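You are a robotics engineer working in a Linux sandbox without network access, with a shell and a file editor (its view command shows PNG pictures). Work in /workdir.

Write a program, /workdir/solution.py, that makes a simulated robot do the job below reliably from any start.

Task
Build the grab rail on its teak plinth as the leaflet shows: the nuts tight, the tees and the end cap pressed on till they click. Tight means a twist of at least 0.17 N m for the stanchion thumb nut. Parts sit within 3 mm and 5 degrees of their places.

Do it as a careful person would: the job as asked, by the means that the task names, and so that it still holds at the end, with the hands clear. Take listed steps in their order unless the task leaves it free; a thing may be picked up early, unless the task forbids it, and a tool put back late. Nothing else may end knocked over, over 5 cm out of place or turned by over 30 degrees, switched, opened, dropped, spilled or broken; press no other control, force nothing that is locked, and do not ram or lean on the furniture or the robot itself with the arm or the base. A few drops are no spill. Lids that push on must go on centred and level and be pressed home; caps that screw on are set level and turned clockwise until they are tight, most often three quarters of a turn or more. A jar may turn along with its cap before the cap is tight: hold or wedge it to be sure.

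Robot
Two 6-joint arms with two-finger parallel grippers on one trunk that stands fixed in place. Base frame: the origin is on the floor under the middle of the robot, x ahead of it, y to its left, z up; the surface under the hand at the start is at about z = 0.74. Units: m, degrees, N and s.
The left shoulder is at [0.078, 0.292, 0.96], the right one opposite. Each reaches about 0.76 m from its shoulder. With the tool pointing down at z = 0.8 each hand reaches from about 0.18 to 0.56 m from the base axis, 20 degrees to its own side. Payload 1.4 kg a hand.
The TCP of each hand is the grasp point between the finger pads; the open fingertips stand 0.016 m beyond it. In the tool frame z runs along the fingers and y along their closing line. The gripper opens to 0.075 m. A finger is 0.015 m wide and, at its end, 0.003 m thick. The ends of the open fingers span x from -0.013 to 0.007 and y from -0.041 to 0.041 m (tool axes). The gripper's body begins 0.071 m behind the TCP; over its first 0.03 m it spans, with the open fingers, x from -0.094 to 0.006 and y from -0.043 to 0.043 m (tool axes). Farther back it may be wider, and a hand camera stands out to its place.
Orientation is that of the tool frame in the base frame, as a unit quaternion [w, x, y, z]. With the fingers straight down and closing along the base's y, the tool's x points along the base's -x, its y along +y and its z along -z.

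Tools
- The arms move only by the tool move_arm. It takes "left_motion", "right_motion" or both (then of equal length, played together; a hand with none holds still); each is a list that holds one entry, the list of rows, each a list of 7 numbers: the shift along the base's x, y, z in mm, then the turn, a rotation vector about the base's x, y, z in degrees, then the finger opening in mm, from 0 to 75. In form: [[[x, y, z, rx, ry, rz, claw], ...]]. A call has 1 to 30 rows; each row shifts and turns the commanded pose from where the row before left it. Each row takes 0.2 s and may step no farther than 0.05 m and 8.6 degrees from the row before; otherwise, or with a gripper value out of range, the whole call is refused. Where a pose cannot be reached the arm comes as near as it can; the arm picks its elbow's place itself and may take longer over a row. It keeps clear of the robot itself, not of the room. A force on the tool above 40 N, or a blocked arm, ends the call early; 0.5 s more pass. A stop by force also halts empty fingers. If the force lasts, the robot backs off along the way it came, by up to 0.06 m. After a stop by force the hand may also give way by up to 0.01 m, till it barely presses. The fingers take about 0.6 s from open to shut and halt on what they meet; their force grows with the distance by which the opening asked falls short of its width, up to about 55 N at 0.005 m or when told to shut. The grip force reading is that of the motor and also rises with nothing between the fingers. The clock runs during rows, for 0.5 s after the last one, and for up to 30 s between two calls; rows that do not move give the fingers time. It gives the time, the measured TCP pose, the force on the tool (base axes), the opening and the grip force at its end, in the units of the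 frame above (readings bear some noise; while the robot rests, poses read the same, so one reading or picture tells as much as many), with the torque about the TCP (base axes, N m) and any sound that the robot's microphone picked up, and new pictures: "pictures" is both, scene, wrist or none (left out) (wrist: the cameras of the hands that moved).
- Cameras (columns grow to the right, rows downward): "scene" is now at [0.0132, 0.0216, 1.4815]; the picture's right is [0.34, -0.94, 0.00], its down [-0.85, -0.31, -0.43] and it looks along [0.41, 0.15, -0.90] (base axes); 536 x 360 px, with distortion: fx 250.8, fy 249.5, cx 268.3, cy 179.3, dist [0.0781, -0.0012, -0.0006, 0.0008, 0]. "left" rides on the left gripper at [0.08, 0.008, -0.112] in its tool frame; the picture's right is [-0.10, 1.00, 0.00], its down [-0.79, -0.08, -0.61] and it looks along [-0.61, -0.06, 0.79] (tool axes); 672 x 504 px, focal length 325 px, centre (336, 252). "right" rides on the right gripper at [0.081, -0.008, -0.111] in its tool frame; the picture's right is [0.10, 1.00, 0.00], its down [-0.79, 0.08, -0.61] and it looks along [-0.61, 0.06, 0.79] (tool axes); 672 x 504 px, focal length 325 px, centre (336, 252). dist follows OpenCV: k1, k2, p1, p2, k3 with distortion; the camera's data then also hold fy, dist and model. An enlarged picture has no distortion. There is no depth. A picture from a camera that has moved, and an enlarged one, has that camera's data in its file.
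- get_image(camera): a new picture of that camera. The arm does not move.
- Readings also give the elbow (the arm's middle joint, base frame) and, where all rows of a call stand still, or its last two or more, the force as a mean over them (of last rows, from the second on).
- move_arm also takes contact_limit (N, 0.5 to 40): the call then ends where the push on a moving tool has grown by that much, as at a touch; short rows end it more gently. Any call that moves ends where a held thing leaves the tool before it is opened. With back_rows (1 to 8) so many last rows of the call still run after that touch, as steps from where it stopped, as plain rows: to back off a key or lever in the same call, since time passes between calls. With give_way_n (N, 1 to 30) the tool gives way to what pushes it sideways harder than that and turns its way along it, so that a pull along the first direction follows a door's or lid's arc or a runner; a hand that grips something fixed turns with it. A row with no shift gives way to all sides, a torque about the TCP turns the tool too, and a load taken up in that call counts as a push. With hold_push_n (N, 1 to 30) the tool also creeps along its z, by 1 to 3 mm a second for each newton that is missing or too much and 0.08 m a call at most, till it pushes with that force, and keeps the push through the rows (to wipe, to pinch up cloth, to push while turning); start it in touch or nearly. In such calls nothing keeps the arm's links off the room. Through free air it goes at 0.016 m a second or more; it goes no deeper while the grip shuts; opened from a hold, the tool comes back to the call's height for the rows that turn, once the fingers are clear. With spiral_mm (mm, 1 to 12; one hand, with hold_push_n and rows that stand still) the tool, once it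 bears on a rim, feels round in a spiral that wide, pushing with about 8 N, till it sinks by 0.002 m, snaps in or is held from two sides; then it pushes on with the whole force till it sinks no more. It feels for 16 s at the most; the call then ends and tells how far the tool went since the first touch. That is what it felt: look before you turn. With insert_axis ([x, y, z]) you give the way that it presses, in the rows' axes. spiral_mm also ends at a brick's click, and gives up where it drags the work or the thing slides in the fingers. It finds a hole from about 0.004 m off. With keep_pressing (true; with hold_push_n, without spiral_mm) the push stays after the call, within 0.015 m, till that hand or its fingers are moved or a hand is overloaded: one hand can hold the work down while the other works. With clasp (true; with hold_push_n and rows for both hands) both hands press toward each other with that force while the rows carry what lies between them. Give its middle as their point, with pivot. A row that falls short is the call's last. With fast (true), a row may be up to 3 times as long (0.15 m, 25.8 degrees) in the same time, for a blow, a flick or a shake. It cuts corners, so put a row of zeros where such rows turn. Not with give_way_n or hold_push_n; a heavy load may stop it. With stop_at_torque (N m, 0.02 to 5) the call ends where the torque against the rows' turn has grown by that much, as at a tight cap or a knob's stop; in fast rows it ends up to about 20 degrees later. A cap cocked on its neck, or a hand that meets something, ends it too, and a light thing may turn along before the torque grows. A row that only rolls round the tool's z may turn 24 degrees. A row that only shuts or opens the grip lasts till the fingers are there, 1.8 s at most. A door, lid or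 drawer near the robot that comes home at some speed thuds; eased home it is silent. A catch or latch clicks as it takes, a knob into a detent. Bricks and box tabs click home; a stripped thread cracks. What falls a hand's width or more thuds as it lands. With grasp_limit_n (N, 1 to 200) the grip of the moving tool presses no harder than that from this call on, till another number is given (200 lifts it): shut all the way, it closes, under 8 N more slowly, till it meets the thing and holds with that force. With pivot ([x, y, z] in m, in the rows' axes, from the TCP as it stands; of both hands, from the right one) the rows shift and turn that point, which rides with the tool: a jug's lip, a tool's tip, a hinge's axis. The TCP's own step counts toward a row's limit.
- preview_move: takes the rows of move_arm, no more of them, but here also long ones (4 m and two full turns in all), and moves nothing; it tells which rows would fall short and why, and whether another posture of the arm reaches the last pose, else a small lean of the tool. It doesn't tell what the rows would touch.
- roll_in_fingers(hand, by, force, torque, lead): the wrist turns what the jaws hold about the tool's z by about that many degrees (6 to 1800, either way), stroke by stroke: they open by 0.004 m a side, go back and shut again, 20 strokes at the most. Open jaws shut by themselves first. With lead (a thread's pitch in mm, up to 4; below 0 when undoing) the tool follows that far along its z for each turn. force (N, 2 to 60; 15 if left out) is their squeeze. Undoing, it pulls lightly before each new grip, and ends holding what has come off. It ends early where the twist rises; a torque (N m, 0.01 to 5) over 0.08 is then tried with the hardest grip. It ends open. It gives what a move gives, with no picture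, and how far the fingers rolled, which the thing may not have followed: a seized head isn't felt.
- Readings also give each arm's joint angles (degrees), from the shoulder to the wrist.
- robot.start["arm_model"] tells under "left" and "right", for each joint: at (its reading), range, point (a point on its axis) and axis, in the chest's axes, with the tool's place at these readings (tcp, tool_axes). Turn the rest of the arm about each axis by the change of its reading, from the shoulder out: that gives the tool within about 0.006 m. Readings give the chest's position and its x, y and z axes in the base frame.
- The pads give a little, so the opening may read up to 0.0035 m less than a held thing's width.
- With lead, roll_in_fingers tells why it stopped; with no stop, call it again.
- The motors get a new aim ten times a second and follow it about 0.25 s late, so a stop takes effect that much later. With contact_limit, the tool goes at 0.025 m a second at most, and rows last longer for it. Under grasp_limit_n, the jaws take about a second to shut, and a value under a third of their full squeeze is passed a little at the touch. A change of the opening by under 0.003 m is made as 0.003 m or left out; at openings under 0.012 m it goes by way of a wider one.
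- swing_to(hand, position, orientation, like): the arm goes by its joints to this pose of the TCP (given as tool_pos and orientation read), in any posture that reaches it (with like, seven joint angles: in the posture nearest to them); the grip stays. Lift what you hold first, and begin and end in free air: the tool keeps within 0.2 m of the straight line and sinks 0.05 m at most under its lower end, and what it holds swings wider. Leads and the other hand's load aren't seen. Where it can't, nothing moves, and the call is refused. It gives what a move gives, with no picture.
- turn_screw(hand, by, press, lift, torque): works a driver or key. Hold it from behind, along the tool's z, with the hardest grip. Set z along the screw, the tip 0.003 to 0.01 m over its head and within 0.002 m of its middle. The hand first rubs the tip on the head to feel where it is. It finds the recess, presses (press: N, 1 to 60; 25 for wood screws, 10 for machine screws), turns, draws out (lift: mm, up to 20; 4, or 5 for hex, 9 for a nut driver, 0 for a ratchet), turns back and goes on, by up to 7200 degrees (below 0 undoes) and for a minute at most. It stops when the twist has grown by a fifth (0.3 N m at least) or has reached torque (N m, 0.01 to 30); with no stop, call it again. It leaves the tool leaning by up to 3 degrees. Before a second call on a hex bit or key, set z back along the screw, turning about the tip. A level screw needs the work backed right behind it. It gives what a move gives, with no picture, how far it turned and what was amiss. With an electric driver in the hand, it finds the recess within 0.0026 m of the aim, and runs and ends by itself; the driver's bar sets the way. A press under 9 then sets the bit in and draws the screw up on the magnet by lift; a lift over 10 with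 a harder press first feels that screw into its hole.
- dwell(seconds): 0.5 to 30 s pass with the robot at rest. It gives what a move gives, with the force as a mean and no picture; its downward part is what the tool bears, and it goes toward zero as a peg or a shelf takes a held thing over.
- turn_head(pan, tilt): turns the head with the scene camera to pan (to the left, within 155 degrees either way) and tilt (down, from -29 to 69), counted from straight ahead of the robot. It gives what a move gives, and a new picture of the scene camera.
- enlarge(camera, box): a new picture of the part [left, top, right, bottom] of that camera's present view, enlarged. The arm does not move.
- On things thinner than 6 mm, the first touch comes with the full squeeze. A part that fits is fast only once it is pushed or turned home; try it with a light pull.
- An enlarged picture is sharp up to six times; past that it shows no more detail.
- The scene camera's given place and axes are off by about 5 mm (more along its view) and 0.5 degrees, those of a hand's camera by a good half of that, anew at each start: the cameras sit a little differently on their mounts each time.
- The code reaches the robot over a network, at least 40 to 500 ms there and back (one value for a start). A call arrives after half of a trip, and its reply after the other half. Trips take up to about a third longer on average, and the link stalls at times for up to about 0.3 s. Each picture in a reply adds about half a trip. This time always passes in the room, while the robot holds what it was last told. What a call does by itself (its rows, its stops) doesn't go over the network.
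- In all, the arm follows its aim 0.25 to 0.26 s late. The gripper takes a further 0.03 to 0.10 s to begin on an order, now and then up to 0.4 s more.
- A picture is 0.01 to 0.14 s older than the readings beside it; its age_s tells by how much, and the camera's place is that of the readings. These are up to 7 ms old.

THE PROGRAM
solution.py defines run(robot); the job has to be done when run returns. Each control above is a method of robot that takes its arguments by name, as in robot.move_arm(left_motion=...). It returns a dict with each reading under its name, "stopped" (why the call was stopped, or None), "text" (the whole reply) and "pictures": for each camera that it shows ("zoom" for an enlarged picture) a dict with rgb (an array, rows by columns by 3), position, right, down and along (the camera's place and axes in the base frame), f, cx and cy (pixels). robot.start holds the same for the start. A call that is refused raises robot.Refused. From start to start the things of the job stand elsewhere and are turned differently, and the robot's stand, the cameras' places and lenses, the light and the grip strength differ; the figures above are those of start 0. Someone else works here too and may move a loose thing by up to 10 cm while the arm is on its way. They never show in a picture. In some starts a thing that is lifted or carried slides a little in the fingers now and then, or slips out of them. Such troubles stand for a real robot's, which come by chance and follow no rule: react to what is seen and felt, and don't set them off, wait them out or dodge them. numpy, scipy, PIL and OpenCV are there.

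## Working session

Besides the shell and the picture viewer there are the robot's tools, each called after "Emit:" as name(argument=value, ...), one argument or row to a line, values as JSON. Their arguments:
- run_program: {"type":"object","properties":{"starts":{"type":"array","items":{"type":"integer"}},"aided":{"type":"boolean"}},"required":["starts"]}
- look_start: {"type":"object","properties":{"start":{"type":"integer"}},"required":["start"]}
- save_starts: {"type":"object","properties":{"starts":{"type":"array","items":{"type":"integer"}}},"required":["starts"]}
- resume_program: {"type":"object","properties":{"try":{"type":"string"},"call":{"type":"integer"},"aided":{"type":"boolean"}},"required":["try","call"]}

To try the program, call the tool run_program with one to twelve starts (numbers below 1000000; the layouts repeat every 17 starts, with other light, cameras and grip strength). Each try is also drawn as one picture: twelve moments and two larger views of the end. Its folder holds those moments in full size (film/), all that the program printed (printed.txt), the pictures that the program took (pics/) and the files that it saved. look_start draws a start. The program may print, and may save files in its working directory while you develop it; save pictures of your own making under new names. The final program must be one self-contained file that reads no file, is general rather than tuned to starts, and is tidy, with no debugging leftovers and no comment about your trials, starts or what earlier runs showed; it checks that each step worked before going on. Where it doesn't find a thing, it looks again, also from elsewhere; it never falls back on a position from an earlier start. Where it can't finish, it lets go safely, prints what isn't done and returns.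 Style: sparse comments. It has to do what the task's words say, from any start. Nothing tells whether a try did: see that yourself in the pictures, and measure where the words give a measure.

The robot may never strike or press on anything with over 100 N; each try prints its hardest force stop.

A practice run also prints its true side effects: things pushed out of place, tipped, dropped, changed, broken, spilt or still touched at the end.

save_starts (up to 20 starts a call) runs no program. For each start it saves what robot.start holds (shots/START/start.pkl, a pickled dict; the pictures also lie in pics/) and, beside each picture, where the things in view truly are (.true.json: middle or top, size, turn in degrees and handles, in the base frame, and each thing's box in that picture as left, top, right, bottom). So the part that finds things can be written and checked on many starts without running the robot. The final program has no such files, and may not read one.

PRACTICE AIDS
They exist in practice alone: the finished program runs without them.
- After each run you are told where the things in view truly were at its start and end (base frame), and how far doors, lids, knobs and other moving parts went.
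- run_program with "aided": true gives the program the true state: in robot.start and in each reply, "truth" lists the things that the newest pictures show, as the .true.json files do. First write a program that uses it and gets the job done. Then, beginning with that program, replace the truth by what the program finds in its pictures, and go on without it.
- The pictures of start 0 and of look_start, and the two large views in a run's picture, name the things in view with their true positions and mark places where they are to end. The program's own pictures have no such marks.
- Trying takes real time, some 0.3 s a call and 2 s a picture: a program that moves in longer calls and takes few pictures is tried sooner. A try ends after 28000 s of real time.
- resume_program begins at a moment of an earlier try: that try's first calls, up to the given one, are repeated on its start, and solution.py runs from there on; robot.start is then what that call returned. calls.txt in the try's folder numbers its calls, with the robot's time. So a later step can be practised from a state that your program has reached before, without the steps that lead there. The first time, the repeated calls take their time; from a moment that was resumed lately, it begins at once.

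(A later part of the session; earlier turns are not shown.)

```bash
cd /workdir && cat src/c_vision.py src/d_arm.py
```

```text
# ---------------------------------------------------------------- pictures

class View:
    """A picture without distortion, and its camera's pose."""

    def __init__(self, picture):
        self.rgb = np.asarray(picture['rgb'], np.float32)
        self.f, self.centre = picture['f'], np.array([picture['cx'], picture['cy']], float)
        axes = np.array([picture['right'], picture['down'], picture['along']], float).T
        self.pose = pose(picture['position'], Rotation.from_matrix(axes).as_matrix())
        self.size = np.array(self.rgb.shape[1::-1])

    def project(self, P):
        return P[..., :2] / np.maximum(P[..., 2:], 1e-3) * self.f + self.centre

    def inside(self, uv, margin):
        return np.all((uv >= margin) & (uv <= self.size - 1 - margin), axis=-1)

    def sample(self, uv):
        uv = uv.astype(np.float32)
        return cv2.remap(self.rgb, uv[..., 0], uv[..., 1], cv2.INTER_LINEAR, borderMode=cv2.BORDER_REPLICATE)


def overhead(views, low, high, height):
    """What cameras in one place see of a level plane, as one picture from above with a pixel per mm."""
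    x, y = np.meshgrid(np.arange(low[0], high[0], MM), np.arange(high[1], low[1], -MM))
    P = np.stack([x, y, np.full(x.shape, height)], -1)
    rgb, best = np.zeros(P.shape, np.float32), np.full(x.shape, -np.inf)
    for view in views:
        uv = view.project(apply(inv(view.pose), P))
        inset = np.minimum(uv, view.size - 1 - uv).min(-1)
        rgb[inset > best] = view.sample(uv)[inset > best]
        best = np.maximum(best, inset)
    eye = views[0].pose[:3, 3]
    top = View(dict(rgb=rgb, position=eye, right=EX, down=-EY, along=-EZ, f=(eye[2] - height) / MM,
                    cx=(eye[0] - low[0]) / MM, cy=(high[1] - eye[1]) / MM))
    top.places, top.valid = P, best > 0
    return top


def may_hide(front, front_radius, back, back_radius):
    along = np.clip(front @ back / (back @ back), 0, 1)
    return norm(front - along * back) < front_radius + along * back_radius + 5 * MM


def outline(shape, T, view, blockers, spacing):
    """Visible edge points of a shape posed at T in the camera: places, image normals, looks."""
    eye = inv(T)[:3, 3]
    chains = []
    for solid in shape.solids:
        P = apply(T, solid.points)
        if solid.look and P[:, 2].min() > 5 * MM:
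            hull = cv2.convexHull(view.project(P).astype(np.float32), returnPoints=False)[:, 0]
            chains.append((solid.points[hull], solid.look, solid))
    for points, normal, look in shape.rims:
        if normal @ (eye - points[0]) > 0.25 * norm(eye - points[0]) and apply(T, points)[:, 2].min() > 5 * MM:
            chains.append((points, look, None))
    sight = apply(T, shape.middle)
    blockers = [(other, B, margin) for other, B, margin in blockers if may_hide(apply(B, other.middle), other.radius, sight, shape.radius)]
    places, normals, looks = [np.zeros((0, 3))], [np.zeros((0, 2))], []
    for points, look, owner in chains:
        points = np.vstack([points, points[:1]])
        P = apply(T, points)
        uv = view.project(P)
        step = np.diff(uv, axis=0)
        length = np.hypot(*step.T) + 1e-9
        run = np.r_[0, np.cumsum(length)]
        at = np.arange(spacing / 2, run[-1], min(spacing, run[-1] / 24))
        i = np.searchsorted(run, at) - 1
        s = (at - run[i]) / length[i]
        s = s / P[i + 1, 2] / (s / P[i + 1, 2] + (1 - s) / P[i, 2])
        place = points[i] + s[:, None] * (points[i + 1] - points[i])
        side = np.sign(np.sum(uv[:-1, 0] * uv[1:, 1] - uv[1:, 0] * uv[:-1, 1]))
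        normal = side * np.c_[step[i, 1], -step[i, 0]] / length[i, None]
        seen = view.inside(view.project(apply(T, place)), 3)
        place, normal = place[seen], normal[seen]
        seen = np.ones(len(place), bool)
        for other in shape.solids:
            if other is not owner:
                seen &= ~other.hides(eye, place, 0.3 * MM if owner else -0.3 * MM)
        for other, B, margin in blockers:
            to_other = inv(B) @ T
            for solid in other.solids:
                seen &= ~solid.hides(apply(to_other, eye), apply(to_other, place), margin)
        places.append(place[seen])
        normals.append(normal[seen])
        looks += [look] * int(seen.sum())
    return np.vstack(places), np.vstack(normals), np.array(looks)


def edge_strength(colours, step, look):
    """How much a step in colour, from inside outward, looks like an edge with this look."""
    red, green, blue = np.moveaxis(step / (colours + 12), -1, 0)
    if look == 'warm':
        return 1.6 * (green - red)
    if look == 'gold':
        return blue - 0.6 * red - 0.4 * green
    if look == 'stud':
        return red - blue
    if look == 'dark':
        return step[..., 1] / 90
    return np.sqrt(np.mean(step ** 2, -1) / (0.5 * colours.mean(-1) + 80) ** 2 + 4 * (red - green) ** 2)


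def search(top, shape, poses, reach, blockers=()):
    """Slides a shape's outline over an overhead picture; gives (score, shifted pose) for each pose."""
    reach = round(reach / MM)
    colours = cv2.GaussianBlur(top.rgb, (0, 0), 0.8)
    dy, dx = np.gradient(colours, axis=(0, 1))
    to_camera = inv(top.pose)
    blockers = [(other, to_camera @ B, margin) for other, B, margin in blockers]

    @functools.cache
    def response(look, direction):
        c, s = math.cos(direction * math.pi / 8), math.sin(direction * math.pi / 8)
        strength = edge_strength(colours, c * dx + s * dy, look) - 0.8 * np.abs(edge_strength(colours, c * dy - s * dx, look))
        strength = np.tanh(np.maximum(strength, 0) / 0.05).astype(np.float32) * top.valid
        return np.pad(cv2.blur(cv2.dilate(strength, np.ones((2, 2))), (2, 2), anchor=(0, 0)), reach)

    found = []
    for T in poses:
        P, normals, looks = outline(shape, to_camera @ T, top, blockers, 3 + shape.radius / (25 * MM))
        uv = np.round(top.project(apply(to_camera @ T, P))).astype(int)
        directions = np.round(np.arctan2(normals[:, 1], normals[:, 0]) * 8 / math.pi).astype(int)
        score = np.zeros((2 * reach + 1,) * 2, np.float32)
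        for (u, v), look, direction in zip(uv, looks, directions):
            score += response(look, direction % (8 if look == 'any' else 16))[v:v + 2 * reach + 1, u:u + 2 * reach + 1]
        v, u = np.unravel_index(score.argmax(), score.shape)
        found.append((score[v, u] / (len(uv) + 5), shift((u - reach) * MM, (reach - v) * MM) @ T))
    return sorted(found, key=lambda item: -item[0])


def slide(view, shape, poses, reach, blockers):
    middle = apply(poses[0], shape.middle)
    half = 1.3 * shape.radius + reach + 8 * MM
    return search(overhead([view], middle - half, middle + half, middle[2]), shape, poses, reach, blockers)


def find_edges(view, uv, normals, looks, reach):
    """Distance along each normal to the best edge within reach, and its weight."""
    pitch = max(1.0, reach / 14)
    along = np.arange(-math.ceil(reach / pitch) - 3, math.ceil(reach / pitch) + 4) * pitch
    lines = uv[:, None] + along[None, :, None] * normals[:, None]
    across = normals[:, None, ::-1] * (1, -1) * pitch
    colours = sum(view.sample(lines + k * across) for k in (-2, -1, 0, 1, 2)) / 5
    colours = cv2.GaussianBlur(colours, (5, 1), 0.8)
    strength = np.zeros(colours.shape[:2])
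    for look in set(looks):
        strength[looks == look] = edge_strength(colours[looks == look], np.gradient(colours[looks == look], axis=1), look)
    middle = strength[:, 1:-1]
    peak = (middle >= strength[:, :-2]) & (middle > strength[:, 2:]) & (np.abs(along[1:-1]) <= reach + 0.5)
    score = np.where(peak, np.sqrt(np.maximum(middle, 0)), 0) * np.exp(-0.5 * (along[1:-1] / reach) ** 2)
    best, rows = score.argmax(1) + 1, np.arange(len(uv))
    a, b, c = (strength[rows, best + k] for k in (-1, 0, 1))
    offset = along[best] + pitch * np.clip(0.5 * (a - c) / np.minimum(a - 2 * b + c, -1e-9), -0.5, 0.5)
    return offset, np.clip(b / 0.04 - 0.25, 0, 1) * (score.max(1) > 0)


class Fit:
    """Shifts and turns a frame, within given spreads, until its shapes' outlines lie on a picture's edges.

    parts: (shape, pose in the frame). blockers: (shape, pose, margin) of what may hide them."""

    def __init__(self, view, frame, parts, spread, reaches, blockers=()):
        self.view, self.first, self.parts, self.spread = view, inv(view.pose) @ frame, parts, np.asarray(spread, float)
        self.blockers = [(shape, inv(view.pose) @ T, margin) for shape, T, margin in blockers]
        self.x = np.zeros(6)
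        for reach in reaches:
            self.match(reach * MM)
            self.solve()
        self.seen = self.first @ twist(self.x)
        self.pose = view.pose @ self.seen

    def match(self, reach):
        frame, found = self.first @ twist(self.x), []
        for k, (shape, T) in enumerate(self.parts):
            others = [(other, frame @ B, -0.5 * MM) for i, (other, B) in enumerate(self.parts) if i != k]
            P, normals, looks = outline(shape, frame @ T, self.view, self.blockers + others, 3 + shape.radius / (35 * MM))
            found.append((apply(T, P), normals, looks))
        self.points, self.normals, looks = (np.concatenate(item) for item in zip(*found))
        self.target, self.weight, self.scale = np.zeros(0), np.zeros(0), 1.0
        if len(looks):
            seen = apply(frame, self.points)
            pixels = max(2.2, reach * self.view.f / np.median(seen[:, 2]))
            uv = self.view.project(seen)
            offset, self.weight = find_edges(self.view, uv, self.normals, looks, pixels)
            self.target, self.scale = np.sum(uv * self.normals, 1) + offset, max(0.6, pixels / 4)

    def errors(self, x):
        return np.sum(self.view.project(apply(self.first @ twist(x), self.points)) * self.normals, 1) - self.target

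    def solve(self):
        error = self.errors(self.x)
        J = np.array([(self.errors(self.x + d) - error) / 1e-3 for d in np.diag(self.spread * 1e-3)]).T
        step = np.zeros(6)
        for loose in (3, 2, 1.4, 1, 1, 1):
            # Neighbouring edge points err together, so each counts as a part of one measurement.
            w = 0.25 * self.weight / (1 + ((error + J @ step) / (self.scale * loose)) ** 2) ** 2 / self.scale ** 2
            H = J.T @ (J * w[:, None]) + np.eye(6)
            step = -np.linalg.solve(H, J.T @ (w * error) + self.x / self.spread)
        self.x = self.x + step * self.spread
        self.covariance = np.linalg.inv(H) * np.outer(self.spread, self.spread)
        self.count = float(np.sum(self.weight * (np.abs(error + J @ step) < 2 * self.scale)))
        self.share = self.count / (len(error) + 5)


# ---------------------------------------------------------------- arms

JOINTS = [0, 1, 3, 4, 5, 6]
UPRIGHT = np.array([0, 0, 90, 90, 90, 0]) * DEG
STIFFNESS = np.array([80, 80, 80, 20, 15, 15])
DEAD_BAND = np.array([0.24, 0.6, 0.42, 0.37, 0.44, 0.34]) * DEG
# Calibration of an arm: joint offsets, joint play, sag under load, camera mount, arm base.
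CALIBRATION = np.r_[[0] * 6, np.array([0.2, 0.1, 0.1, 0.1, 0.12, 0.14]) * DEG, np.array([0.03, 0.03, 0.4]) * DEG, [0] * 12]
CALIBRATION_SPREAD = np.r_[[2 * DEG] * 6, [0.08 * DEG] * 6, np.array([0.06, 0.06, 0.3]) * DEG,
                           [2.5 * MM] * 3, [0.3 * DEG] * 3, [1.5 * MM] * 3, [0.2 * DEG] * 3]


def from_quaternion(w, x, y, z):
    return Rotation.from_quat([x, y, z, w]).as_matrix()


class Arm:
    """Kinematics of one arm. Joint angles are those that the motors read; poses are true ones."""

    def __init__(self, name, start):
        model, chest = start['arm_model'][name], np.array(start['chest position'])
        self.name = name
        self.limits = np.radians(model['range'])[JOINTS].T
        self.set_zero(np.radians(model['at'])[JOINTS], np.array(model['axis'])[JOINTS], np.array(model['point'])[JOINTS] + chest,
                      pose(model['tcp'] + chest, Rotation.from_matrix(np.array(model['tool_axes']).T).as_matrix()))
        self.mount = inv(self.home) @ View(start['pictures'][name]).pose
        self.q = self.zero
        home, axes, points = self.chain(UPRIGHT)
        self.set_zero(UPRIGHT, axes, points, home)
        self.calibration = CALIBRATION.copy()
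        self.hold()
        self.motion, self.sides, self.lag, self.run_ups = np.zeros(6), np.ones(6), np.zeros(6), 0
        self.claw, self.width = 75.0, start[name + '_width'] / MM
        self.force, self.torque = np.zeros(3), np.zeros(3)
        self.load, self.busy, self.weight, self.way_out = None, False, 0.0, EZ

    def hold(self):
        """Takes the present pose for the commanded one, which is about right after a stop."""
        self.aim, self.command, self.in_step = self.q.copy(), self.chain(self.q)[0], False

    def set_zero(self, zero, axes, points, home):
        self.zero, self.axes, self.points, self.home = zero, axes / np.linalg.norm(axes, axis=1)[:, None], points, home
        self.screws = np.zeros((6, 4, 4))
        for screw, axis, point in zip(self.screws, self.axes, points):
            screw[:3, :3], screw[:3, 3] = np.cross(np.eye(3), axis), np.cross(point, axis)
        self.wrist = np.r_[points[5, :2], points[4, 2]]

    def chain(self, q):
        """Tool pose, joint axes and joint points of an ideal arm."""
        angle = (q - self.zero)[..., None, None]
        steps = np.eye(4) + np.sin(angle) * self.screws + (1 - np.cos(angle)) * (self.screws @ self.screws)
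        for i in range(1, 6):
            steps[..., i, :, :] = steps[..., i - 1, :, :] @ steps[..., i, :, :]
        axes = (steps[..., :3, :3] @ self.axes[..., None])[..., 0]
        points = (steps[..., :3, :3] @ self.points[..., None])[..., 0] + steps[..., :3, 3]
        return steps[..., 5, :, :] @ self.home, axes, points

    def jacobian(self, q, point):
        _, axes, points = self.chain(q)
        return np.vstack([np.cross(axes, point - points).T, axes.T])

    def bend(self, q, motion, calibration):
        """True minus read joint angles."""
        T, axes, points = self.chain(q + calibration[:6])
        masses = [(1.3, (points[..., 1, :] + points[..., 2, :]) / 2), (1.0, (points[..., 2, :] + points[..., 3, :]) / 2),
                  (0.45, points[..., 4, :]), (0.4, points[..., 5, :]), (0.6, points[..., 5, :] + 0.04 * T[..., :3, 2])]
        torque = np.zeros(q.shape)
        for last, (mass, centre) in enumerate(masses, 2):
            arm = centre[..., None, :] - points
            torque[..., :last] += 9.8 * mass * (axes[..., 1] * arm[..., 0] - axes[..., 0] * arm[..., 1])[..., :last]
        sag = np.r_[0, calibration[12:15], calibration[14], 0]
        return calibration[:6] + calibration[6:12] * np.clip(torque / 0.12 - motion, -1, 1) + sag * torque

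    def true_chain(self, q, motion=0.0, calibration=None):
        calibration = self.calibration if calibration is None else calibration
        T, _, points = self.chain(q + self.bend(q, motion, calibration))
        base = shift(*self.points[0]) @ twist(calibration[21:]) @ shift(*-self.points[0])
        return base @ T, apply(base, points)

    def tool(self):
        return self.true_chain(self.q, self.motion)[0]

    def camera_mount(self, calibration=None):
        return self.mount @ twist((self.calibration if calibration is None else calibration)[15:21])

    def camera(self, calibration=None):
        return self.true_chain(self.q, self.motion, calibration)[0] @ self.camera_mount(calibration)

    def solve(self, T, motion=0.0):
        """Joint angles for tool poses; NaN where the arm is too short."""
        T = shift(*self.points[0]) @ inv(twist(self.calibration[21:])) @ shift(*-self.points[0]) @ T @ inv(self.home)
        wrist = T[..., :3, :3] @ self.wrist + T[..., :3, 3] - self.points[0]
        azimuth = np.arctan2(wrist[..., 1], wrist[..., 0])
        rows = (T[..., 0, :3] + 1j * T[..., 1, :3]) * np.exp(-1j * azimuth)[..., None]
        R = np.stack([rows.real, rows.imag, T[..., 2, :3]], -2)
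        pitch, lean = np.arctan2(R[..., 0, 2], R[..., 2, 2]), -np.arcsin(np.clip(R[..., 1, 2], -1, 1))
        roll = np.arctan2(R[..., 1, 0], R[..., 1, 1])
        # In the arm's plane, points are complex numbers: height + i * reach.
        shoulder, elbow, knuckle, end = ((p - self.points[0]) @ (1j, 0, 1) for p in (*self.points[1:4], self.wrist))
        span = wrist[..., 2] + 1j * np.hypot(wrist[..., 0], wrist[..., 1]) - (end - knuckle) * np.exp(1j * pitch) - shoulder
        upper, fore = elbow - shoulder, knuckle - elbow
        cosine = (abs(span) ** 2 - abs(upper) ** 2 - abs(fore) ** 2) / (2 * abs(upper) * abs(fore))
        fold = np.arccos(np.where(abs(cosine) < 1, cosine, np.nan)) - np.angle(fore / upper)
        lift = np.angle(span * np.conj(upper + fore * np.exp(1j * fold)))
        q = UPRIGHT + np.stack([azimuth * self.axes[0, 2], lift, fold, wrap(pitch - lift - fold, 2 * math.pi),
                                lean * self.axes[4, 0], roll * self.axes[5, 2]], -1)
        return q - self.bend(q - self.calibration[:6], motion, self.calibration)

    def room(self, q):
        """Degrees left to the nearest joint limit or to a stretched elbow."""
        low = np.r_[self.limits[0, :2], 17 * DEG, self.limits[0, 3:]]
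        return np.nan_to_num(np.minimum(q - low, self.limits[1] - q).min(-1) / DEG, nan=-99)

    def read(self, reply):
        q = np.radians(reply[self.name + '_joint angles'])[JOINTS]
        T = self.chain(q)[0]
        weight = np.repeat([1 / (0.1 * MM), 1 / (0.04 * DEG)], 3)
        J = self.jacobian(q, T[:3, 3]) * weight[:, None]
        error = gap(T, pose(reply[self.name + '_tool_pos'], from_quaternion(*reply[self.name + '_orientation']))) * weight
        self.follow(q + np.linalg.solve(J.T @ J + np.eye(6) / (0.03 * DEG) ** 2, J.T @ error))
        self.width = reply[self.name + '_width'] / MM
        self.force, self.torque = np.array(reply[self.name + '_ft_force']), np.array(reply[self.name + '_ft_torque'])

    def follow(self, q):
        """Keeps track of the side of its play on which each joint lies."""
        self.motion = np.clip(self.motion + (q - self.q) / np.maximum(self.calibration[6:12], 0.05 * DEG), -1, 1)
        self.q = q

    def middle(self):
        """The angles that give the present pose with each joint in the middle of its play."""
        return self.q + self.bend(self.q, self.motion, self.calibration) - self.bend(self.q, 0.0, self.calibration)

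    def lead(self, path):
        """Aims that make the joints follow a path, in spite of friction and play."""
        side, last, sides = np.zeros(6), self.middle(), []
        for q in path:
            side = np.where(np.abs(q - last) > 0.04 * DEG, np.sign(q - last), side)
            last = np.where(np.abs(q - last) > 0.04 * DEG, q, last)
            sides.append(side)
        sides = np.array(sides)
        return np.where(sides == 0, self.q + np.clip(self.aim - self.q, -DEAD_BAND, DEAD_BAND), self.aims(path, sides))

    def aims(self, q, sides):
        aims = q + self.bend(q, 0.0, self.calibration) - self.bend(q, sides, self.calibration) + sides * DEAD_BAND
        if self.load:
            T, axes, points = self.chain(q)
            lever = (T @ self.load.grip @ np.r_[self.load.shape.middle, 1])[..., None, :3] - points
            aims += self.weight * np.cross(axes, lever)[..., 2] / STIFFNESS
        return aims

    def steps(self, waypoints, length, angle):
        """Joint waypoints cut into steps of at most this many mm and degrees."""
        path = []
        for a, b in zip(waypoints[:-1], waypoints[1:]):
            T = self.chain(np.linspace(a, b, 9))[0]
            moves = np.array([gap(A, B) for A, B in zip(T[:-1], T[1:])])
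            count = max(8 * np.linalg.norm(moves[:, :3], axis=1).max() / (length * MM),
                        8 * np.linalg.norm(moves[:, 3:], axis=1).max() / (angle * DEG), np.abs(b - a).max() / (1.6 * angle * DEG))
            path += list(np.linspace(a, b, math.ceil(count + 1e-6) + 1)[1:])


class Body:
    """The calls to the robot, with both arms' readings and commanded poses kept up to date."""

    def __init__(self, robot):
        self.robot = robot
        self.arms = self.left, self.right = Arm('left', robot.start), Arm('right', robot.start)
        self.heard = ''
        self.heed(robot.start)

    def heed(self, reply):
        for arm in self.arms:
            arm.read(reply)
        self.heard += ' '.join(line for line in reply['text'].splitlines() if line.startswith(('sound', 'heard')))
        return reply

    def rows(self, arm, aims):
        """Rows in whole tenths of a mm, as the robot takes them, and the commanded pose that they end at."""
        command, rows = arm.command, []
        for T, opening in zip(arm.chain(aims[:, :6])[0], aims[:, 6]):
            step = gap(command, T) / UNITS
            rows.append([*step[:3].round(1), *step[3:].round(2), opening])
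            command = moved(command, rows[-1][:6] * UNITS)
        return np.array(rows), command

    def fit_rows(self, aims, stride):
        """Gives the arms' rows an opening, makes them equal in number, and splits those that are too long."""
        count = max(map(len, aims.values()))
        aims = {arm: np.vstack([rows] + [rows[-1]] * (count - len(rows))) for arm, rows in aims.items()}
        aims = {arm: rows if rows.shape[1] > 6 else np.c_[rows, [arm.claw] * count] for arm, rows in aims.items()}
        rows = np.array([self.rows(arm, rows)[0] for arm, rows in aims.items()]) / stride
        size = np.maximum(np.linalg.norm(rows[..., :3], axis=-1) / 48, np.linalg.norm(rows[..., 3:6], axis=-1) / 8.3).max(0)
        at = np.concatenate([k + np.linspace(0, 1, int(n) + 2)[1:] for k, n in enumerate(size)])
        return {arm: np.array([np.interp(at, np.arange(count + 1), column) for column in np.vstack([[*arm.aim, rows[0, 6]], rows]).T]).T
                for arm, rows in aims.items()}, len(at)

    def play(self, aims, **options):
        """Sends each arm's rows of aims (six angles, perhaps an opening); raises Stopped if the robot ends the call early."""
        aims, count = self.fit_rows(aims, 3 if options.get('fast') else 1)
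        for first in range(0, count, 30):
            part = {arm: rows[first:first + 30] for arm, rows in aims.items()}
            sent = {arm: self.rows(arm, rows) for arm, rows in part.items()}
            reply = self.robot.move_arm(**{arm.name + '_motion': [rows.tolist()] for arm, (rows, _) in sent.items()}, **options)
            for arm, rows in part.items():
                arm.claw = rows[-1, 6]
                if not reply['stopped']:
                    for aim in rows[:-1, :6] if np.abs(rows[:, :6] - arm.q).max() > 3 * DEG else []:
                        arm.follow(aim)
                    arm.aim, arm.command = rows[-1, :6], sent[arm][1]
            self.heed(reply)
            if reply['stopped']:
                for arm in part:
                    arm.hold()
                raise Stopped(reply['stopped'])
        return reply

    def regain_step(self, arm):
        """Makes the commanded pose known again."""
        arm.hold()
        x, y, z, w = Rotation.from_matrix(arm.command[:3, :3]).as_quat()
        self.heed(self.robot.swing_to(hand=arm.name, position=arm.command[:3, 3].tolist(), orientation=[w, x, y, z]))
        arm.in_step = True

    def follow(self, arm, waypoints, length=42, angle=7, rest=0):
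        path = arm.steps([arm.middle(), *waypoints], length, angle)
        aims = arm.lead(path)
        return self.play({arm: np.vstack([aims] + [aims[-1]] * rest)})

    def look(self, arm):
        view = View(self.robot.get_image(camera=arm.name)['pictures'][arm.name])
        T = view.pose @ inv(arm.mount)
        now = arm.chain(arm.q)[0]
        J = arm.jacobian(arm.q, now[:3, 3])
        arm.follow(arm.q + np.linalg.solve(J.T @ J + 1e-4 * np.eye(6), J.T @ gap(now, T)))
        view.pose = arm.camera()
        return view
```

```bash
cd /workdir && cat src/e_world.py src/f_sight.py
```

```text
# ---------------------------------------------------------------- the things and the room

class Kind:
    """A sort of thing: the ways it can lie, and where fingers may pinch it.

    rests: (pose on a level top, period of its turn there). pinches: (point, axis, width, place between the fingers);
    the fingers close along that axis or, on a round thing, across it."""

    def __init__(self, name, shape, rests, pinches=(), round_=False, squeeze=200, bias=0.15, weight=0.0):
        self.name, self.shape, self.rests, self.pinches = name, shape, rests, pinches
        self.round, self.squeeze, self.bias, self.weight = round_, squeeze, bias, weight


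def lying(height, axis, degrees):
    return shift(z=height * MM) @ turn(axis, degrees)


FLAT = np.eye(4)
KINDS = {kind.name: kind for kind in [
    Kind('plinth', PLINTH, [(FLAT, 180)]),
    Kind('rest', REST, [(FLAT, 180)]),
    Kind('leaflet', LEAFLET, [(FLAT, 180)]),
    Kind('pad', PAD, [(FLAT, 180)], [((x, 0, 4), EY, 42, (0, 13)) for x in (0, -14, 14, -28, 28)]),
    Kind('stanchion', STANCHION, [(FLAT, 180)], [((0, 0, 48), EZ, 22, (-2, 2))], True),
    Kind('nut', NUT, [(FLAT, 0)], [((0, 0, 9), EZ, 24.4, (0, 10))], True),
    Kind('tee', TEE, [(lying(15, EY, 90), 360), (lying(35, EY, 0), 180)], [((0, 0, 0), EY, 40, (-3, 3)), ((0, 0, -10), EZ, 50, (-3, 3))]),
    Kind('cap', CAP, [(FLAT, 0)], [((0, 0, 9), EZ, 29, (-1, 10))], True, 40),
    Kind('grip', GRIP, [(lying(16, EY, 0), 180)], [((0, y, 0), EY, 32, (-2, 5)) for y in (-25, -12, -36, 0, 12, 25, 36)], True, 20),
    Kind('tube', TUBE, [(lying(12.5, EX, 0.7), 360)], [((0, y, 0), EY, 22, (-2, 7)) for y in (-112, -100, -124, -88, -136, -76, -64)], True, bias=0.5, weight=3.7),
]}


class Thing:
    """A thing on the table, in a hand (grip: its pose in the tool frame) or on the plinth (seat: its pose there)."""

    def __init__(self, name, T):
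        self.name, self.kind, self.shape = name, KINDS[name], KINDS[name].shape
        self.pose, self.grip, self.seat, self.share = T, None, None, 0.0

    @property
    def middle(self):
        return apply(self.pose, self.shape.middle)


class Grasp:
    """A tool pose in a thing's frame; drawn back by over, the fingertips are clear of the thing."""

    def __init__(self, tool, width, cost, over=0.0):
        self.tool, self.width, self.cost, self.over = tool, width, cost, over
        self.opening = min(75, width + 15)


def pointing(closing, pitch=0.0):
    """Tool orientation with the fingers closing along a level line; pitch leans the hand toward its camera's side."""
    return turn(EZ, heading(closing) - 90) @ turn(EY, 180 - pitch)


def grasps(kind, T, pitches=range(-40, 56, 5)):
    """The ways to pinch a thing that lies at T. The fingers close level, or rolled a little about a lying round thing."""
    floor, top = np.sort(apply(T, kind.shape.points)[:, 2])[[0, -1]]
    found = []
    for rank, (point, axis, width, (x, z)) in enumerate(kind.pinches):
        axis = T[:3, :3] @ axis
        if kind.round and abs(axis[2]) > 0.95:
            lines = [(rot(EZ * a * DEG) @ EY, 0) for a in range(0, 360, 10)]
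        elif abs(axis[2]) > 0.3:
            lines = []
        elif kind.round:
            lines = [(side * np.cross(axis, EZ), roll) for side in SIDES for roll in range(-30, 31, 10)]
        else:
            lines = [(side * axis, 0) for side in SIDES]
        for (line, roll), pitch in itertools.product(lines, pitches):
            tool = shift(*apply(T, np.multiply(point, MM))) @ turn(axis, roll) @ pointing(line, pitch) @ shift(-x * MM, 0, -z * MM)
            tool[2, 3] += max(0, floor + 1.8 * MM - apply(tool, FINGERTIPS)[:, 2].min())
            over = (top + 7 * MM - apply(tool, FINGERTIPS)[:, 2].min()) / -tool[2, 2]
            found.append(Grasp(inv(T) @ tool, width, (pitch / 25) ** 2 + (roll / 15) ** 2 + kind.bias * rank, over))
    return found


def hand_parts(arm, claw):
    """The shapes of a hand and their poses in its tool frame."""
    return ([(shape, shift(y=side * claw / 2 * MM)) for shape, side in zip(FINGERS, SIDES)]
            + [(PALM, FLAT), (LENS, arm.mount)])


def link_points(points):
    elbow, knuckle = points[..., 2:3, :], points[..., 3:4, :]
    return np.concatenate([elbow + (knuckle - elbow) * np.linspace(0, 1, 5)[:, None],
                           (points[..., 1:2, :] + elbow) / 2, points[..., 4:6, :]], -2)


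class World:
    def __init__(self, arms):
        self.arms, self.things, self.clutter = arms, [], []
        self.corner = np.array([0.22, 0.34])

    def all(self, name):
        return [thing for thing in self.things if thing.name == name]

    def one(self, name):
        if not self.all(name):
            raise Missing(f'no {name} is to be seen')
        return self.all(name)[0]

    @property
    def plinth(self):
        return self.one('plinth')

    def mounted(self):
        return [thing for thing in self.things if thing.seat is not None]

    def settle(self):
        """Moves what is mounted with the plinth, and what is held with its hand."""
        for thing in self.mounted():
            thing.pose = self.plinth.pose @ thing.seat
        for arm in self.arms:
            if arm.load:
                arm.load.pose = arm.tool() @ arm.load.grip

    def obstacles(self, arm, skip=(), alone=False):
        """Shapes, poses and the room to leave round them."""
        self.settle()
        found = [(ROBOT_PLATE, FLAT, 6 * MM), (ROBOT_MAST, FLAT, 6 * MM), (STAIR, shift(*self.corner, TABLE), 12 * MM)]
        found += [(thing.shape, thing.pose, 10 * MM if thing.name == 'leaflet' else 0.0)
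                  for thing in self.things if thing is not arm.load and thing not in skip]
        found += [(shape, FLAT, 3 * MM) for shape in self.clutter]
        for other in self.arms:
            if other is not arm and not alone:
                found += self.arm_shapes(other, other.q, other.claw)
        return found

    def arm_shapes(self, arm, q, claw):
        tool, points = arm.true_chain(q)
        return ([(shape, tool @ T, 6 * MM) for shape, T in hand_parts(arm, claw)]
                + [(BALL, pose(point), 0.0) for point in link_points(points)])

    def clearance(self, arm, q, claw, obstacles, load=None, most=30 * MM):
        """For rows of joint angles, the least distance from the arm and its load (shape, grip) to anything."""
        tool, points = arm.true_chain(np.atleast_2d(q))
        parts = hand_parts(arm, claw) + ([load] if load else [])
        skin = np.vstack([apply(T, shape.skin) for shape, T in parts])
        links = link_points(points)
        P = np.concatenate([skin @ tool[:, :3, :3].transpose(0, 2, 1) + tool[:, None, :3, 3], links], 1)
        radius = np.concatenate([np.full(len(shape.skin), 3 * MM if shape in (PALM, LENS) else 0) for shape, _ in parts]
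                                + [np.full(links.shape[1], 48 * MM)])
        least = np.minimum(P[..., 2] - TABLE - radius, most)
        low, high = P.min(1), P.max(1)
        for shape, T, room in obstacles:
            corners = apply(T, box(*zip(shape.low / MM, shape.high / MM)))
            a, b = corners.min(0) - room - most, corners.max(0) + room + most
            rows = np.flatnonzero(np.all((high > a - 48 * MM) & (low < b + 48 * MM), 1))
            row, column = np.nonzero(np.all((P[rows] + radius[:, None] > a) & (P[rows] - radius[:, None] < b), -1))
            if len(row):
                row = rows[row]
                near = apply(inv(T), P[row, column])
                distance = np.min([solid.distance(near) for solid in shape.solids], 0) - room - radius[column]
                least[row, column] = np.minimum(least[row, column], distance)
        # The robot keeps its hands off its own plate by the poses that it reads.
        read, skin = arm.chain(np.atleast_2d(q))[0], np.vstack([apply(arm.mount, LENS.points), PALM.skin[::3]])
        plate = ROBOT_PLATE.solids[0].distance(skin @ read[:, :3, :3].transpose(0, 2, 1) + read[:, None, :3, 3])
        return np.minimum(least.min(1), plate.min(1) - 4 * MM)

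    def route(self, arm, goal, margin=14 * MM):
        """Joint waypoints to the goal that keep clear of everything, as low as that allows."""
        start, obstacles = arm.middle(), self.obstacles(arm)
        load = (arm.load.shape, arm.load.grip) if arm.load else None
        claw = arm.width if arm.load else max(arm.claw, arm.width)
        ends = self.clearance(arm, [start, goal], claw, obstacles, load) - 1.5 * MM

        def raised(q, height):
            up = arm.solve(shift(z=height) @ arm.true_chain(q)[0])
            return np.clip(up if up[2] > 20 * DEG else q - np.eye(6)[1] * height / 0.6, arm.limits[0] + 4 * DEG, arm.limits[1] - 4 * DEG)

        def detours():
            yield []
            for height in np.array([25, 50, 75, 105, 140, 190]) * MM:
                level = max(arm.true_chain(q)[0][2, 3] for q in (start, goal))
                rise = [level + height - arm.true_chain(q)[0][2, 3] - 25 * MM for q in (start, goal)]
                yield [raised(q, h) for q, h in zip((start, goal), rise) if h > 5 * MM]
            random = np.random.default_rng(0)
            for trial in range(600):
                up = [raised(q, random.uniform(0, 0.1)) if trial % 3 else q + random.normal(size=6) * 6 * DEG for q in (start, goal)]
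                via = (up[0] + up[1]) / 2 + (np.array([0, -12, -5, 0, 0, 0]) + random.normal(size=6) * (8 + trial / 15)) * DEG
                vias = [via] if trial % 2 else [np.r_[via[:5], q[5]] for q in up]
                yield [q for q in (up[0], *vias, up[1]) if arm.room(q) > 2]

        for detour in detours():
            waypoints = [start, *detour, goal]
            if np.isnan(waypoints).any():
                continue
            path = np.vstack([start, arm.steps(waypoints, 14, 4)])
            run = np.r_[0, np.cumsum(np.linalg.norm(np.diff(arm.chain(path)[0][:, :3, 3], axis=0), axis=1))]
            need = np.minimum(margin, np.minimum(ends[0] + 0.2 * run, ends[1] + 0.2 * (run[-1] - run)))
            if all((self.clearance(arm, path[k::4], claw, obstacles, load) >= need[k::4]).all() for k in (2, 0, 1, 3) if len(path) > k):
                return waypoints[1:]
        if margin > 6 * MM:
            return self.route(arm, goal, 5 * MM)
        raise Failed(f'no clear way for the {arm.name} arm')


# ---------------------------------------------------------------- seeing with the hands

def spread(shift_mm, height_mm, tilt_deg, turn_deg):
    return np.array([shift_mm * MM, shift_mm * MM, height_mm * MM, tilt_deg * DEG, tilt_deg * DEG, turn_deg * DEG])


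def level_frame(T, shape):
    """A frame in a thing's middle with the base's axes."""
    return pose(apply(T, shape.middle))


def turned(T, shape, degrees):
    middle = level_frame(T, shape)
    return middle @ turn(EZ, degrees) @ inv(middle) @ T


def resting(kind, T):
    """The way of lying that is nearest to a pose, and the period of its turn."""
    return max(kind.rests, key=lambda rest: rest[0][2, :3] @ T[2, :3])


def fullest(fits):
    """The fit with the most edge points found and the fewest missed; the first where they are about equal."""
    return max(fits, key=lambda fit: fit.count * (1.5 - 0.5 / max(fit.share, 0.1)) + (fit is fits[0]))


class Calibrator:
    """A Kalman filter over both arms' calibration and the plinth's place, fed with views of the plinth."""

    def __init__(self, arms):
        self.arms, self.views = arms, {arm: 0 for arm in arms}
        self.place = np.zeros(3)
        self.covariance = np.diag(np.r_[CALIBRATION_SPREAD, CALIBRATION_SPREAD, 0, 0, 0] ** 2)

    def forget_place(self, T, shift_mm, turn_deg):
        self.place = np.r_[T[:2, 3], heading(T[:3, 0]) * DEG]
        self.covariance[-3:], self.covariance[:, -3:] = 0, 0
        self.loosen(shift_mm, turn_deg)

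    def loosen(self, shift_mm, turn_deg):
        self.covariance[-3:, -3:] += np.diag(np.array([shift_mm * MM, shift_mm * MM, turn_deg * DEG]) ** 2)

    def update(self, arm, fit):
        """Takes in a view; gives the plinth's most likely pose in that camera."""
        size = len(CALIBRATION)
        own = np.r_[np.arange(size) + size * self.arms.index(arm), -3, -2, -1]
        prior = np.r_[self.arms[0].calibration, self.arms[1].calibration, self.place]

        def error(x):
            E = inv(fit.seen) @ inv(arm.camera(x[:size])) @ pose((*x[-3:-1], TABLE), rot(EZ * x[-1]))
            return np.r_[E[:3, 3], rotvec(E[:3, :3])]

        state = prior
        for _ in range(3 if self.views[arm] < 3 else 1):
            e = error(state[own])
            H = np.zeros((6, len(prior)))
            H[:, own] = np.array([(error(state[own] + d) - e) / 1e-5 for d in np.eye(len(own)) * 1e-5]).T
            joints = H[:, own[:6]]
            noise = fit.covariance + joints @ joints.T * (0.08 * DEG) ** 2 + np.diag(spread(0.4, 0.4, 0.12, 0.08) ** 2)
            surprise = -e - H @ (prior - state)
            if self.views[arm] >= 3 and surprise @ np.linalg.solve(H @ self.covariance @ H.T + noise, surprise) > 30:
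                self.loosen(50, 20)
                noise = 4 * noise
            total = H @ self.covariance @ H.T + noise
            gain = np.linalg.solve(total, H @ self.covariance).T
            state = prior + gain @ surprise
        self.covariance = self.covariance - gain @ H @ self.covariance
        self.arms[0].calibration, self.arms[1].calibration, self.place = state[:size], state[size:-3], state[-3:]
        self.views[arm] += 1
        return fit.seen @ twist(-fit.covariance @ np.linalg.solve(total, surprise))

    def plinth(self):
        return pose((*self.place[:2], TABLE), rot(EZ * self.place[2]))


class Sight:
    """Measures things in the hand cameras' pictures."""

    def __init__(self, body, world):
        self.body, self.world, self.calibrator = body, world, Calibrator(body.arms)
        self.sights = [EX, EZ]

    def blockers(self, skip):
        self.world.settle()
        found = [(thing.shape, thing.pose, (-0.5 if thing.name in ('plinth', 'rest') or thing.seat is not None else 1.5) * MM)
                 for thing in self.world.things if thing not in skip]
        for arm in self.body.arms:
            found += [(shape, arm.tool() @ T, 2 * MM) for shape, T in hand_parts(arm, arm.width)[:3]]
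        return found + [(ROBOT_PLATE, FLAT, 5 * MM)]

    def plinth(self, arm, view, reach=25 * MM, learn=True):
        """Measures the plinth with all that is mounted on it, searching within reach if it is not where it was.

        Unless it is to learn from it, it only places the view by the plinth."""
        plinth, mounted = self.world.plinth, self.world.mounted()
        blockers, frame = self.blockers([plinth, *mounted]), self.calibrator.plinth()
        parts = [(PLINTH, FLAT)] + [(thing.shape, thing.seat) for thing in mounted]
        rough = self.calibrator.views.get(arm, 0) < 3
        spreads = spread(15, 10, 3, 4) if rough else spread(6, 2.5, 0.6, 2)
        fit = None if rough else Fit(view, frame, parts, spreads, (5, 3, 1.5, 1), blockers)
        if rough or fit.share < 0.62:
            frame = slide(view, PLINTH, [frame @ turn(EZ, a) for a in np.arange(-5, 6, 2.5)], reach, blockers)[0][1]
            other = Fit(view, frame, parts, spreads, (25, 16, 10, 6, 4, 2.5, 1.5, 1) if rough else (8, 4, 2.5, 1.5, 1), blockers)
            fit = other if rough or other.share > fit.share else fit
        if fit.share < (0.42 if fit.count > 120 else 0.5) or fit.count < 30:
            return False
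        if not learn:
            view.pose = plinth.pose @ inv(fit.seen)
            return True
        seen = self.calibrator.update(arm, fit)
        view.pose = arm.camera()
        plinth.pose = view.pose @ seen
        self.world.settle()
        return True

    def loose(self, view, thing, reach, turn_deg):
        """Measures a thing that lies about where it is thought to."""
        blockers, period = self.blockers([thing]), resting(thing.kind, thing.pose)[1]
        step = min(10, 2.5 * MM / thing.shape.radius / DEG)
        count = int(min(turn_deg, period / 2) / step)
        poses, fits = [turned(thing.pose, thing.shape, step * k) for k in range(-count, count + 1)], []
        for shape in (NUT, NUT.plain) if thing.name == 'nut' else (thing.shape,):
            for _, T in slide(view, shape, poses, reach, blockers)[:2]:
                frame = level_frame(T, shape)
                fit = Fit(view, frame, [(shape, inv(frame) @ T)], spread(4, 1.5, 0.4, 6 if period else 1e-3), (3, 2, 1.2, 0.8), blockers)
                fits.append((fit.share, fit.count, fit.pose @ inv(frame) @ T))
        share, count, T = max(fits, key=lambda item: item[0])
        if share < 0.4 or count < 12:
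            return False
        # The tube's ends hardly show from so near.
        thing.pose = T @ shift(y=(inv(T) @ thing.pose)[1, 3] * (thing.name == 'tube'))
        return True

    def seated(self, view, thing, offsets=((0, 0, 0),)):
        """Measures a mounted thing, trying these offsets (mm) from its seat; gives its pose on the plinth, or None."""
        shape, blockers, plinth = thing.shape, self.blockers([thing]), self.world.plinth.pose
        fits = []
        for offset in offsets:
            T = plinth @ shift(*np.multiply(offset, MM)) @ thing.seat
            frame = level_frame(T, shape)
            fit = Fit(view, frame, [(shape, inv(frame) @ T)], spread(0.8, 2, 1, 1e-3 if thing.name == 'nut' else 3), (2.5, 1.5, 0.8), blockers)
            fits.append((fit.share, fit.count, inv(plinth) @ fit.pose @ inv(frame) @ T))
        share, count, T = max(fits, key=lambda item: item[0])
        return T if share > 0.5 and count > 8 else None

    def held(self, arm, view):
        """Measures how a thing sits in the fingers, where it may have slid or turned. The tube only shows that from the side."""
        thing, tool = arm.load, arm.tool()
        if thing.name == 'tube':
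            return True
        frame, blockers = tool @ shift(z=6 * MM), self.blockers([thing])
        part = [(thing.shape, inv(frame) @ tool @ thing.grip)]
        small = thing.shape.radius < 30 * MM
        spreads = np.array([3 * MM, 1.5 * MM, 1.5 * MM, 0.7 * DEG, (1 if small else 2.5) * DEG, (0.5 if small else 2) * DEG])
        fit = Fit(view, frame, part, spreads, (3, 1.5, 0.8), blockers)
        if fit.share < thing.share - 0.06:
            slips = [shift(x * MM, 0, z * MM) @ turn(EY, tip) for x, z, tip in itertools.product((-5, 0, 5), (0, 5, 10), (0, -9, 9))]
            for slip in slips[::3] if small else slips:
                other = Fit(view, frame @ slip, part, spreads * (1, 1, 2, 1, 2, 2), (6, 4, 2.5, 1.5, 0.8), blockers)
                fit = other if other.share > fit.share + 0.04 and other.count > 0.7 * fit.count else fit
                if fit.share > thing.share:
                    break
        if fit.share < 0.5 or fit.count < 8:
            return False
        thing.grip, thing.share = inv(tool) @ fit.pose @ part[0][1], fit.share
        self.world.settle()
        return True

    def rod(self, view, tube, y, across, reach):
        """Searches for the tube across its axis in one direction, turning it about its point y, and then along it (mm)."""
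        axis, blockers = tube.pose[:3, 1], self.blockers([tube])
        normal = np.cross(across, axis) / norm(np.cross(across, axis))
        frame = pose(apply(tube.pose, (0, y * MM, 0)), np.c_[np.cross(axis, normal), axis, normal])
        seat, spreads = inv(frame) @ tube.pose, np.array([3 * MM, 2 * MM if reach else 1e-6, 1e-6, 1e-6, 1e-6, 1.5 * DEG])

        def best(starts, shapes):
            return fullest([Fit(view, frame @ start, [(shape, seat)], spreads, (3, 2, 1.2, 0.8), blockers) for shape in shapes for start in starts])

        for shifts, tips in (((0, -4, 4), (0, -2, 2)), (range(-8, 9, 4), range(-12, 13, 2) if reach else range(-4, 5, 2))):
            fit = best([shift(x * MM, 0.1) @ turn(EZ, tip) @ shift(y=-0.1) for x in shifts for tip in tips], [TUBE] if reach else TUBE_LOOKS)
            if fit.share > 0.62:
                break
        frame = fit.pose
        fit = best([shift(y=along * MM) for along in sorted(range(-reach, reach + 1, 4), key=abs)], [fit.parts[0][0]])
        return fit.pose @ seat if fit.share > 0.45 and fit.count > 12 else None

    def watched(self, arm, view):
        """Measures the tube in one hand in a picture of the other, in the direction that the view before could not tell."""
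        tube = arm.load
        sight = (apply(tube.pose, (0, -220 * MM, 0)) - view.pose[:3, 3]) * (1, 0, 1)
        sight /= norm(sight)
        self.sights = [self.sights[int(abs(sight @ self.sights[1]) < 0.92)], sight]
        T = self.rod(view, tube, -220, self.sights[0] if abs(sight @ self.sights[0]) < 0.92 else np.cross(sight, EY), 20 * int(sight[0] > 0.6))
        if T is not None:
            tube.grip = inv(arm.tool()) @ T
            self.world.settle()
        return T is not None

    def in_tees(self, view, tube):
        """Measures how far in the tube lies, and how it is turned in the left tee."""
        blockers, frame = self.blockers([tube]), self.world.plinth.pose @ shift(0, 100 * MM, RAIL_HEIGHT * MM)
        seat, spreads = inv(frame) @ tube.pose, np.array([MM, 2 * MM, 1e-6, 1e-6, 1e-6, 0.7 * DEG])
        fit = fullest([Fit(view, frame @ turn(EZ, yaw) @ shift(y=y * MM), [(shape, seat)], spreads, (3, 2, 1.2, 0.8), blockers)
                       for shape in TUBE_LOOKS for y in (0, -4, 4) for yaw in (0, -1.5, 1.5, -3, 3)])
        if fit.share < 0.42 or fit.count < 12:
            return False
        tube.pose = fit.pose @ seat
        tube.seat = inv(self.world.plinth.pose) @ tube.pose
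        return True

    def grip_offset(self, view):
        """How far (mm) the leather's middle lies from that between the tees; None if its two ends do not show."""
        rail, along = inv(view.pose) @ self.world.plinth.pose @ shift(z=RAIL_HEIGHT * MM), np.arange(-92, 92.1, 0.25)
        toward = inv(rail)[:3, 3] * (1, 0, 1)
        lines = np.array([rot(EY * a * DEG) @ toward * 16 / norm(toward) + np.outer(along, EY) for a in range(-20, 21, 5)])
        red, green, _ = view.sample(view.project(apply(rail, lines * MM))).mean(0).T + 8
        warmth = np.log(red / green)
        leather, steel = np.median(warmth[np.abs(along) < 70]), np.median(warmth[np.abs(along) > 83])
        bare = along[(warmth < (leather + steel) / 2) & (np.abs(along) > 66)]
        ends = np.array([bare[bare < 0].max(initial=-99), bare[bare > 0].min(initial=99)])
        note('grip ends', ends, '%.2f %.2f' % (leather, steel))
        return ends.mean() if leather > steel + 0.1 and abs(ends[1] - ends[0] - 152) < 4 else None
```

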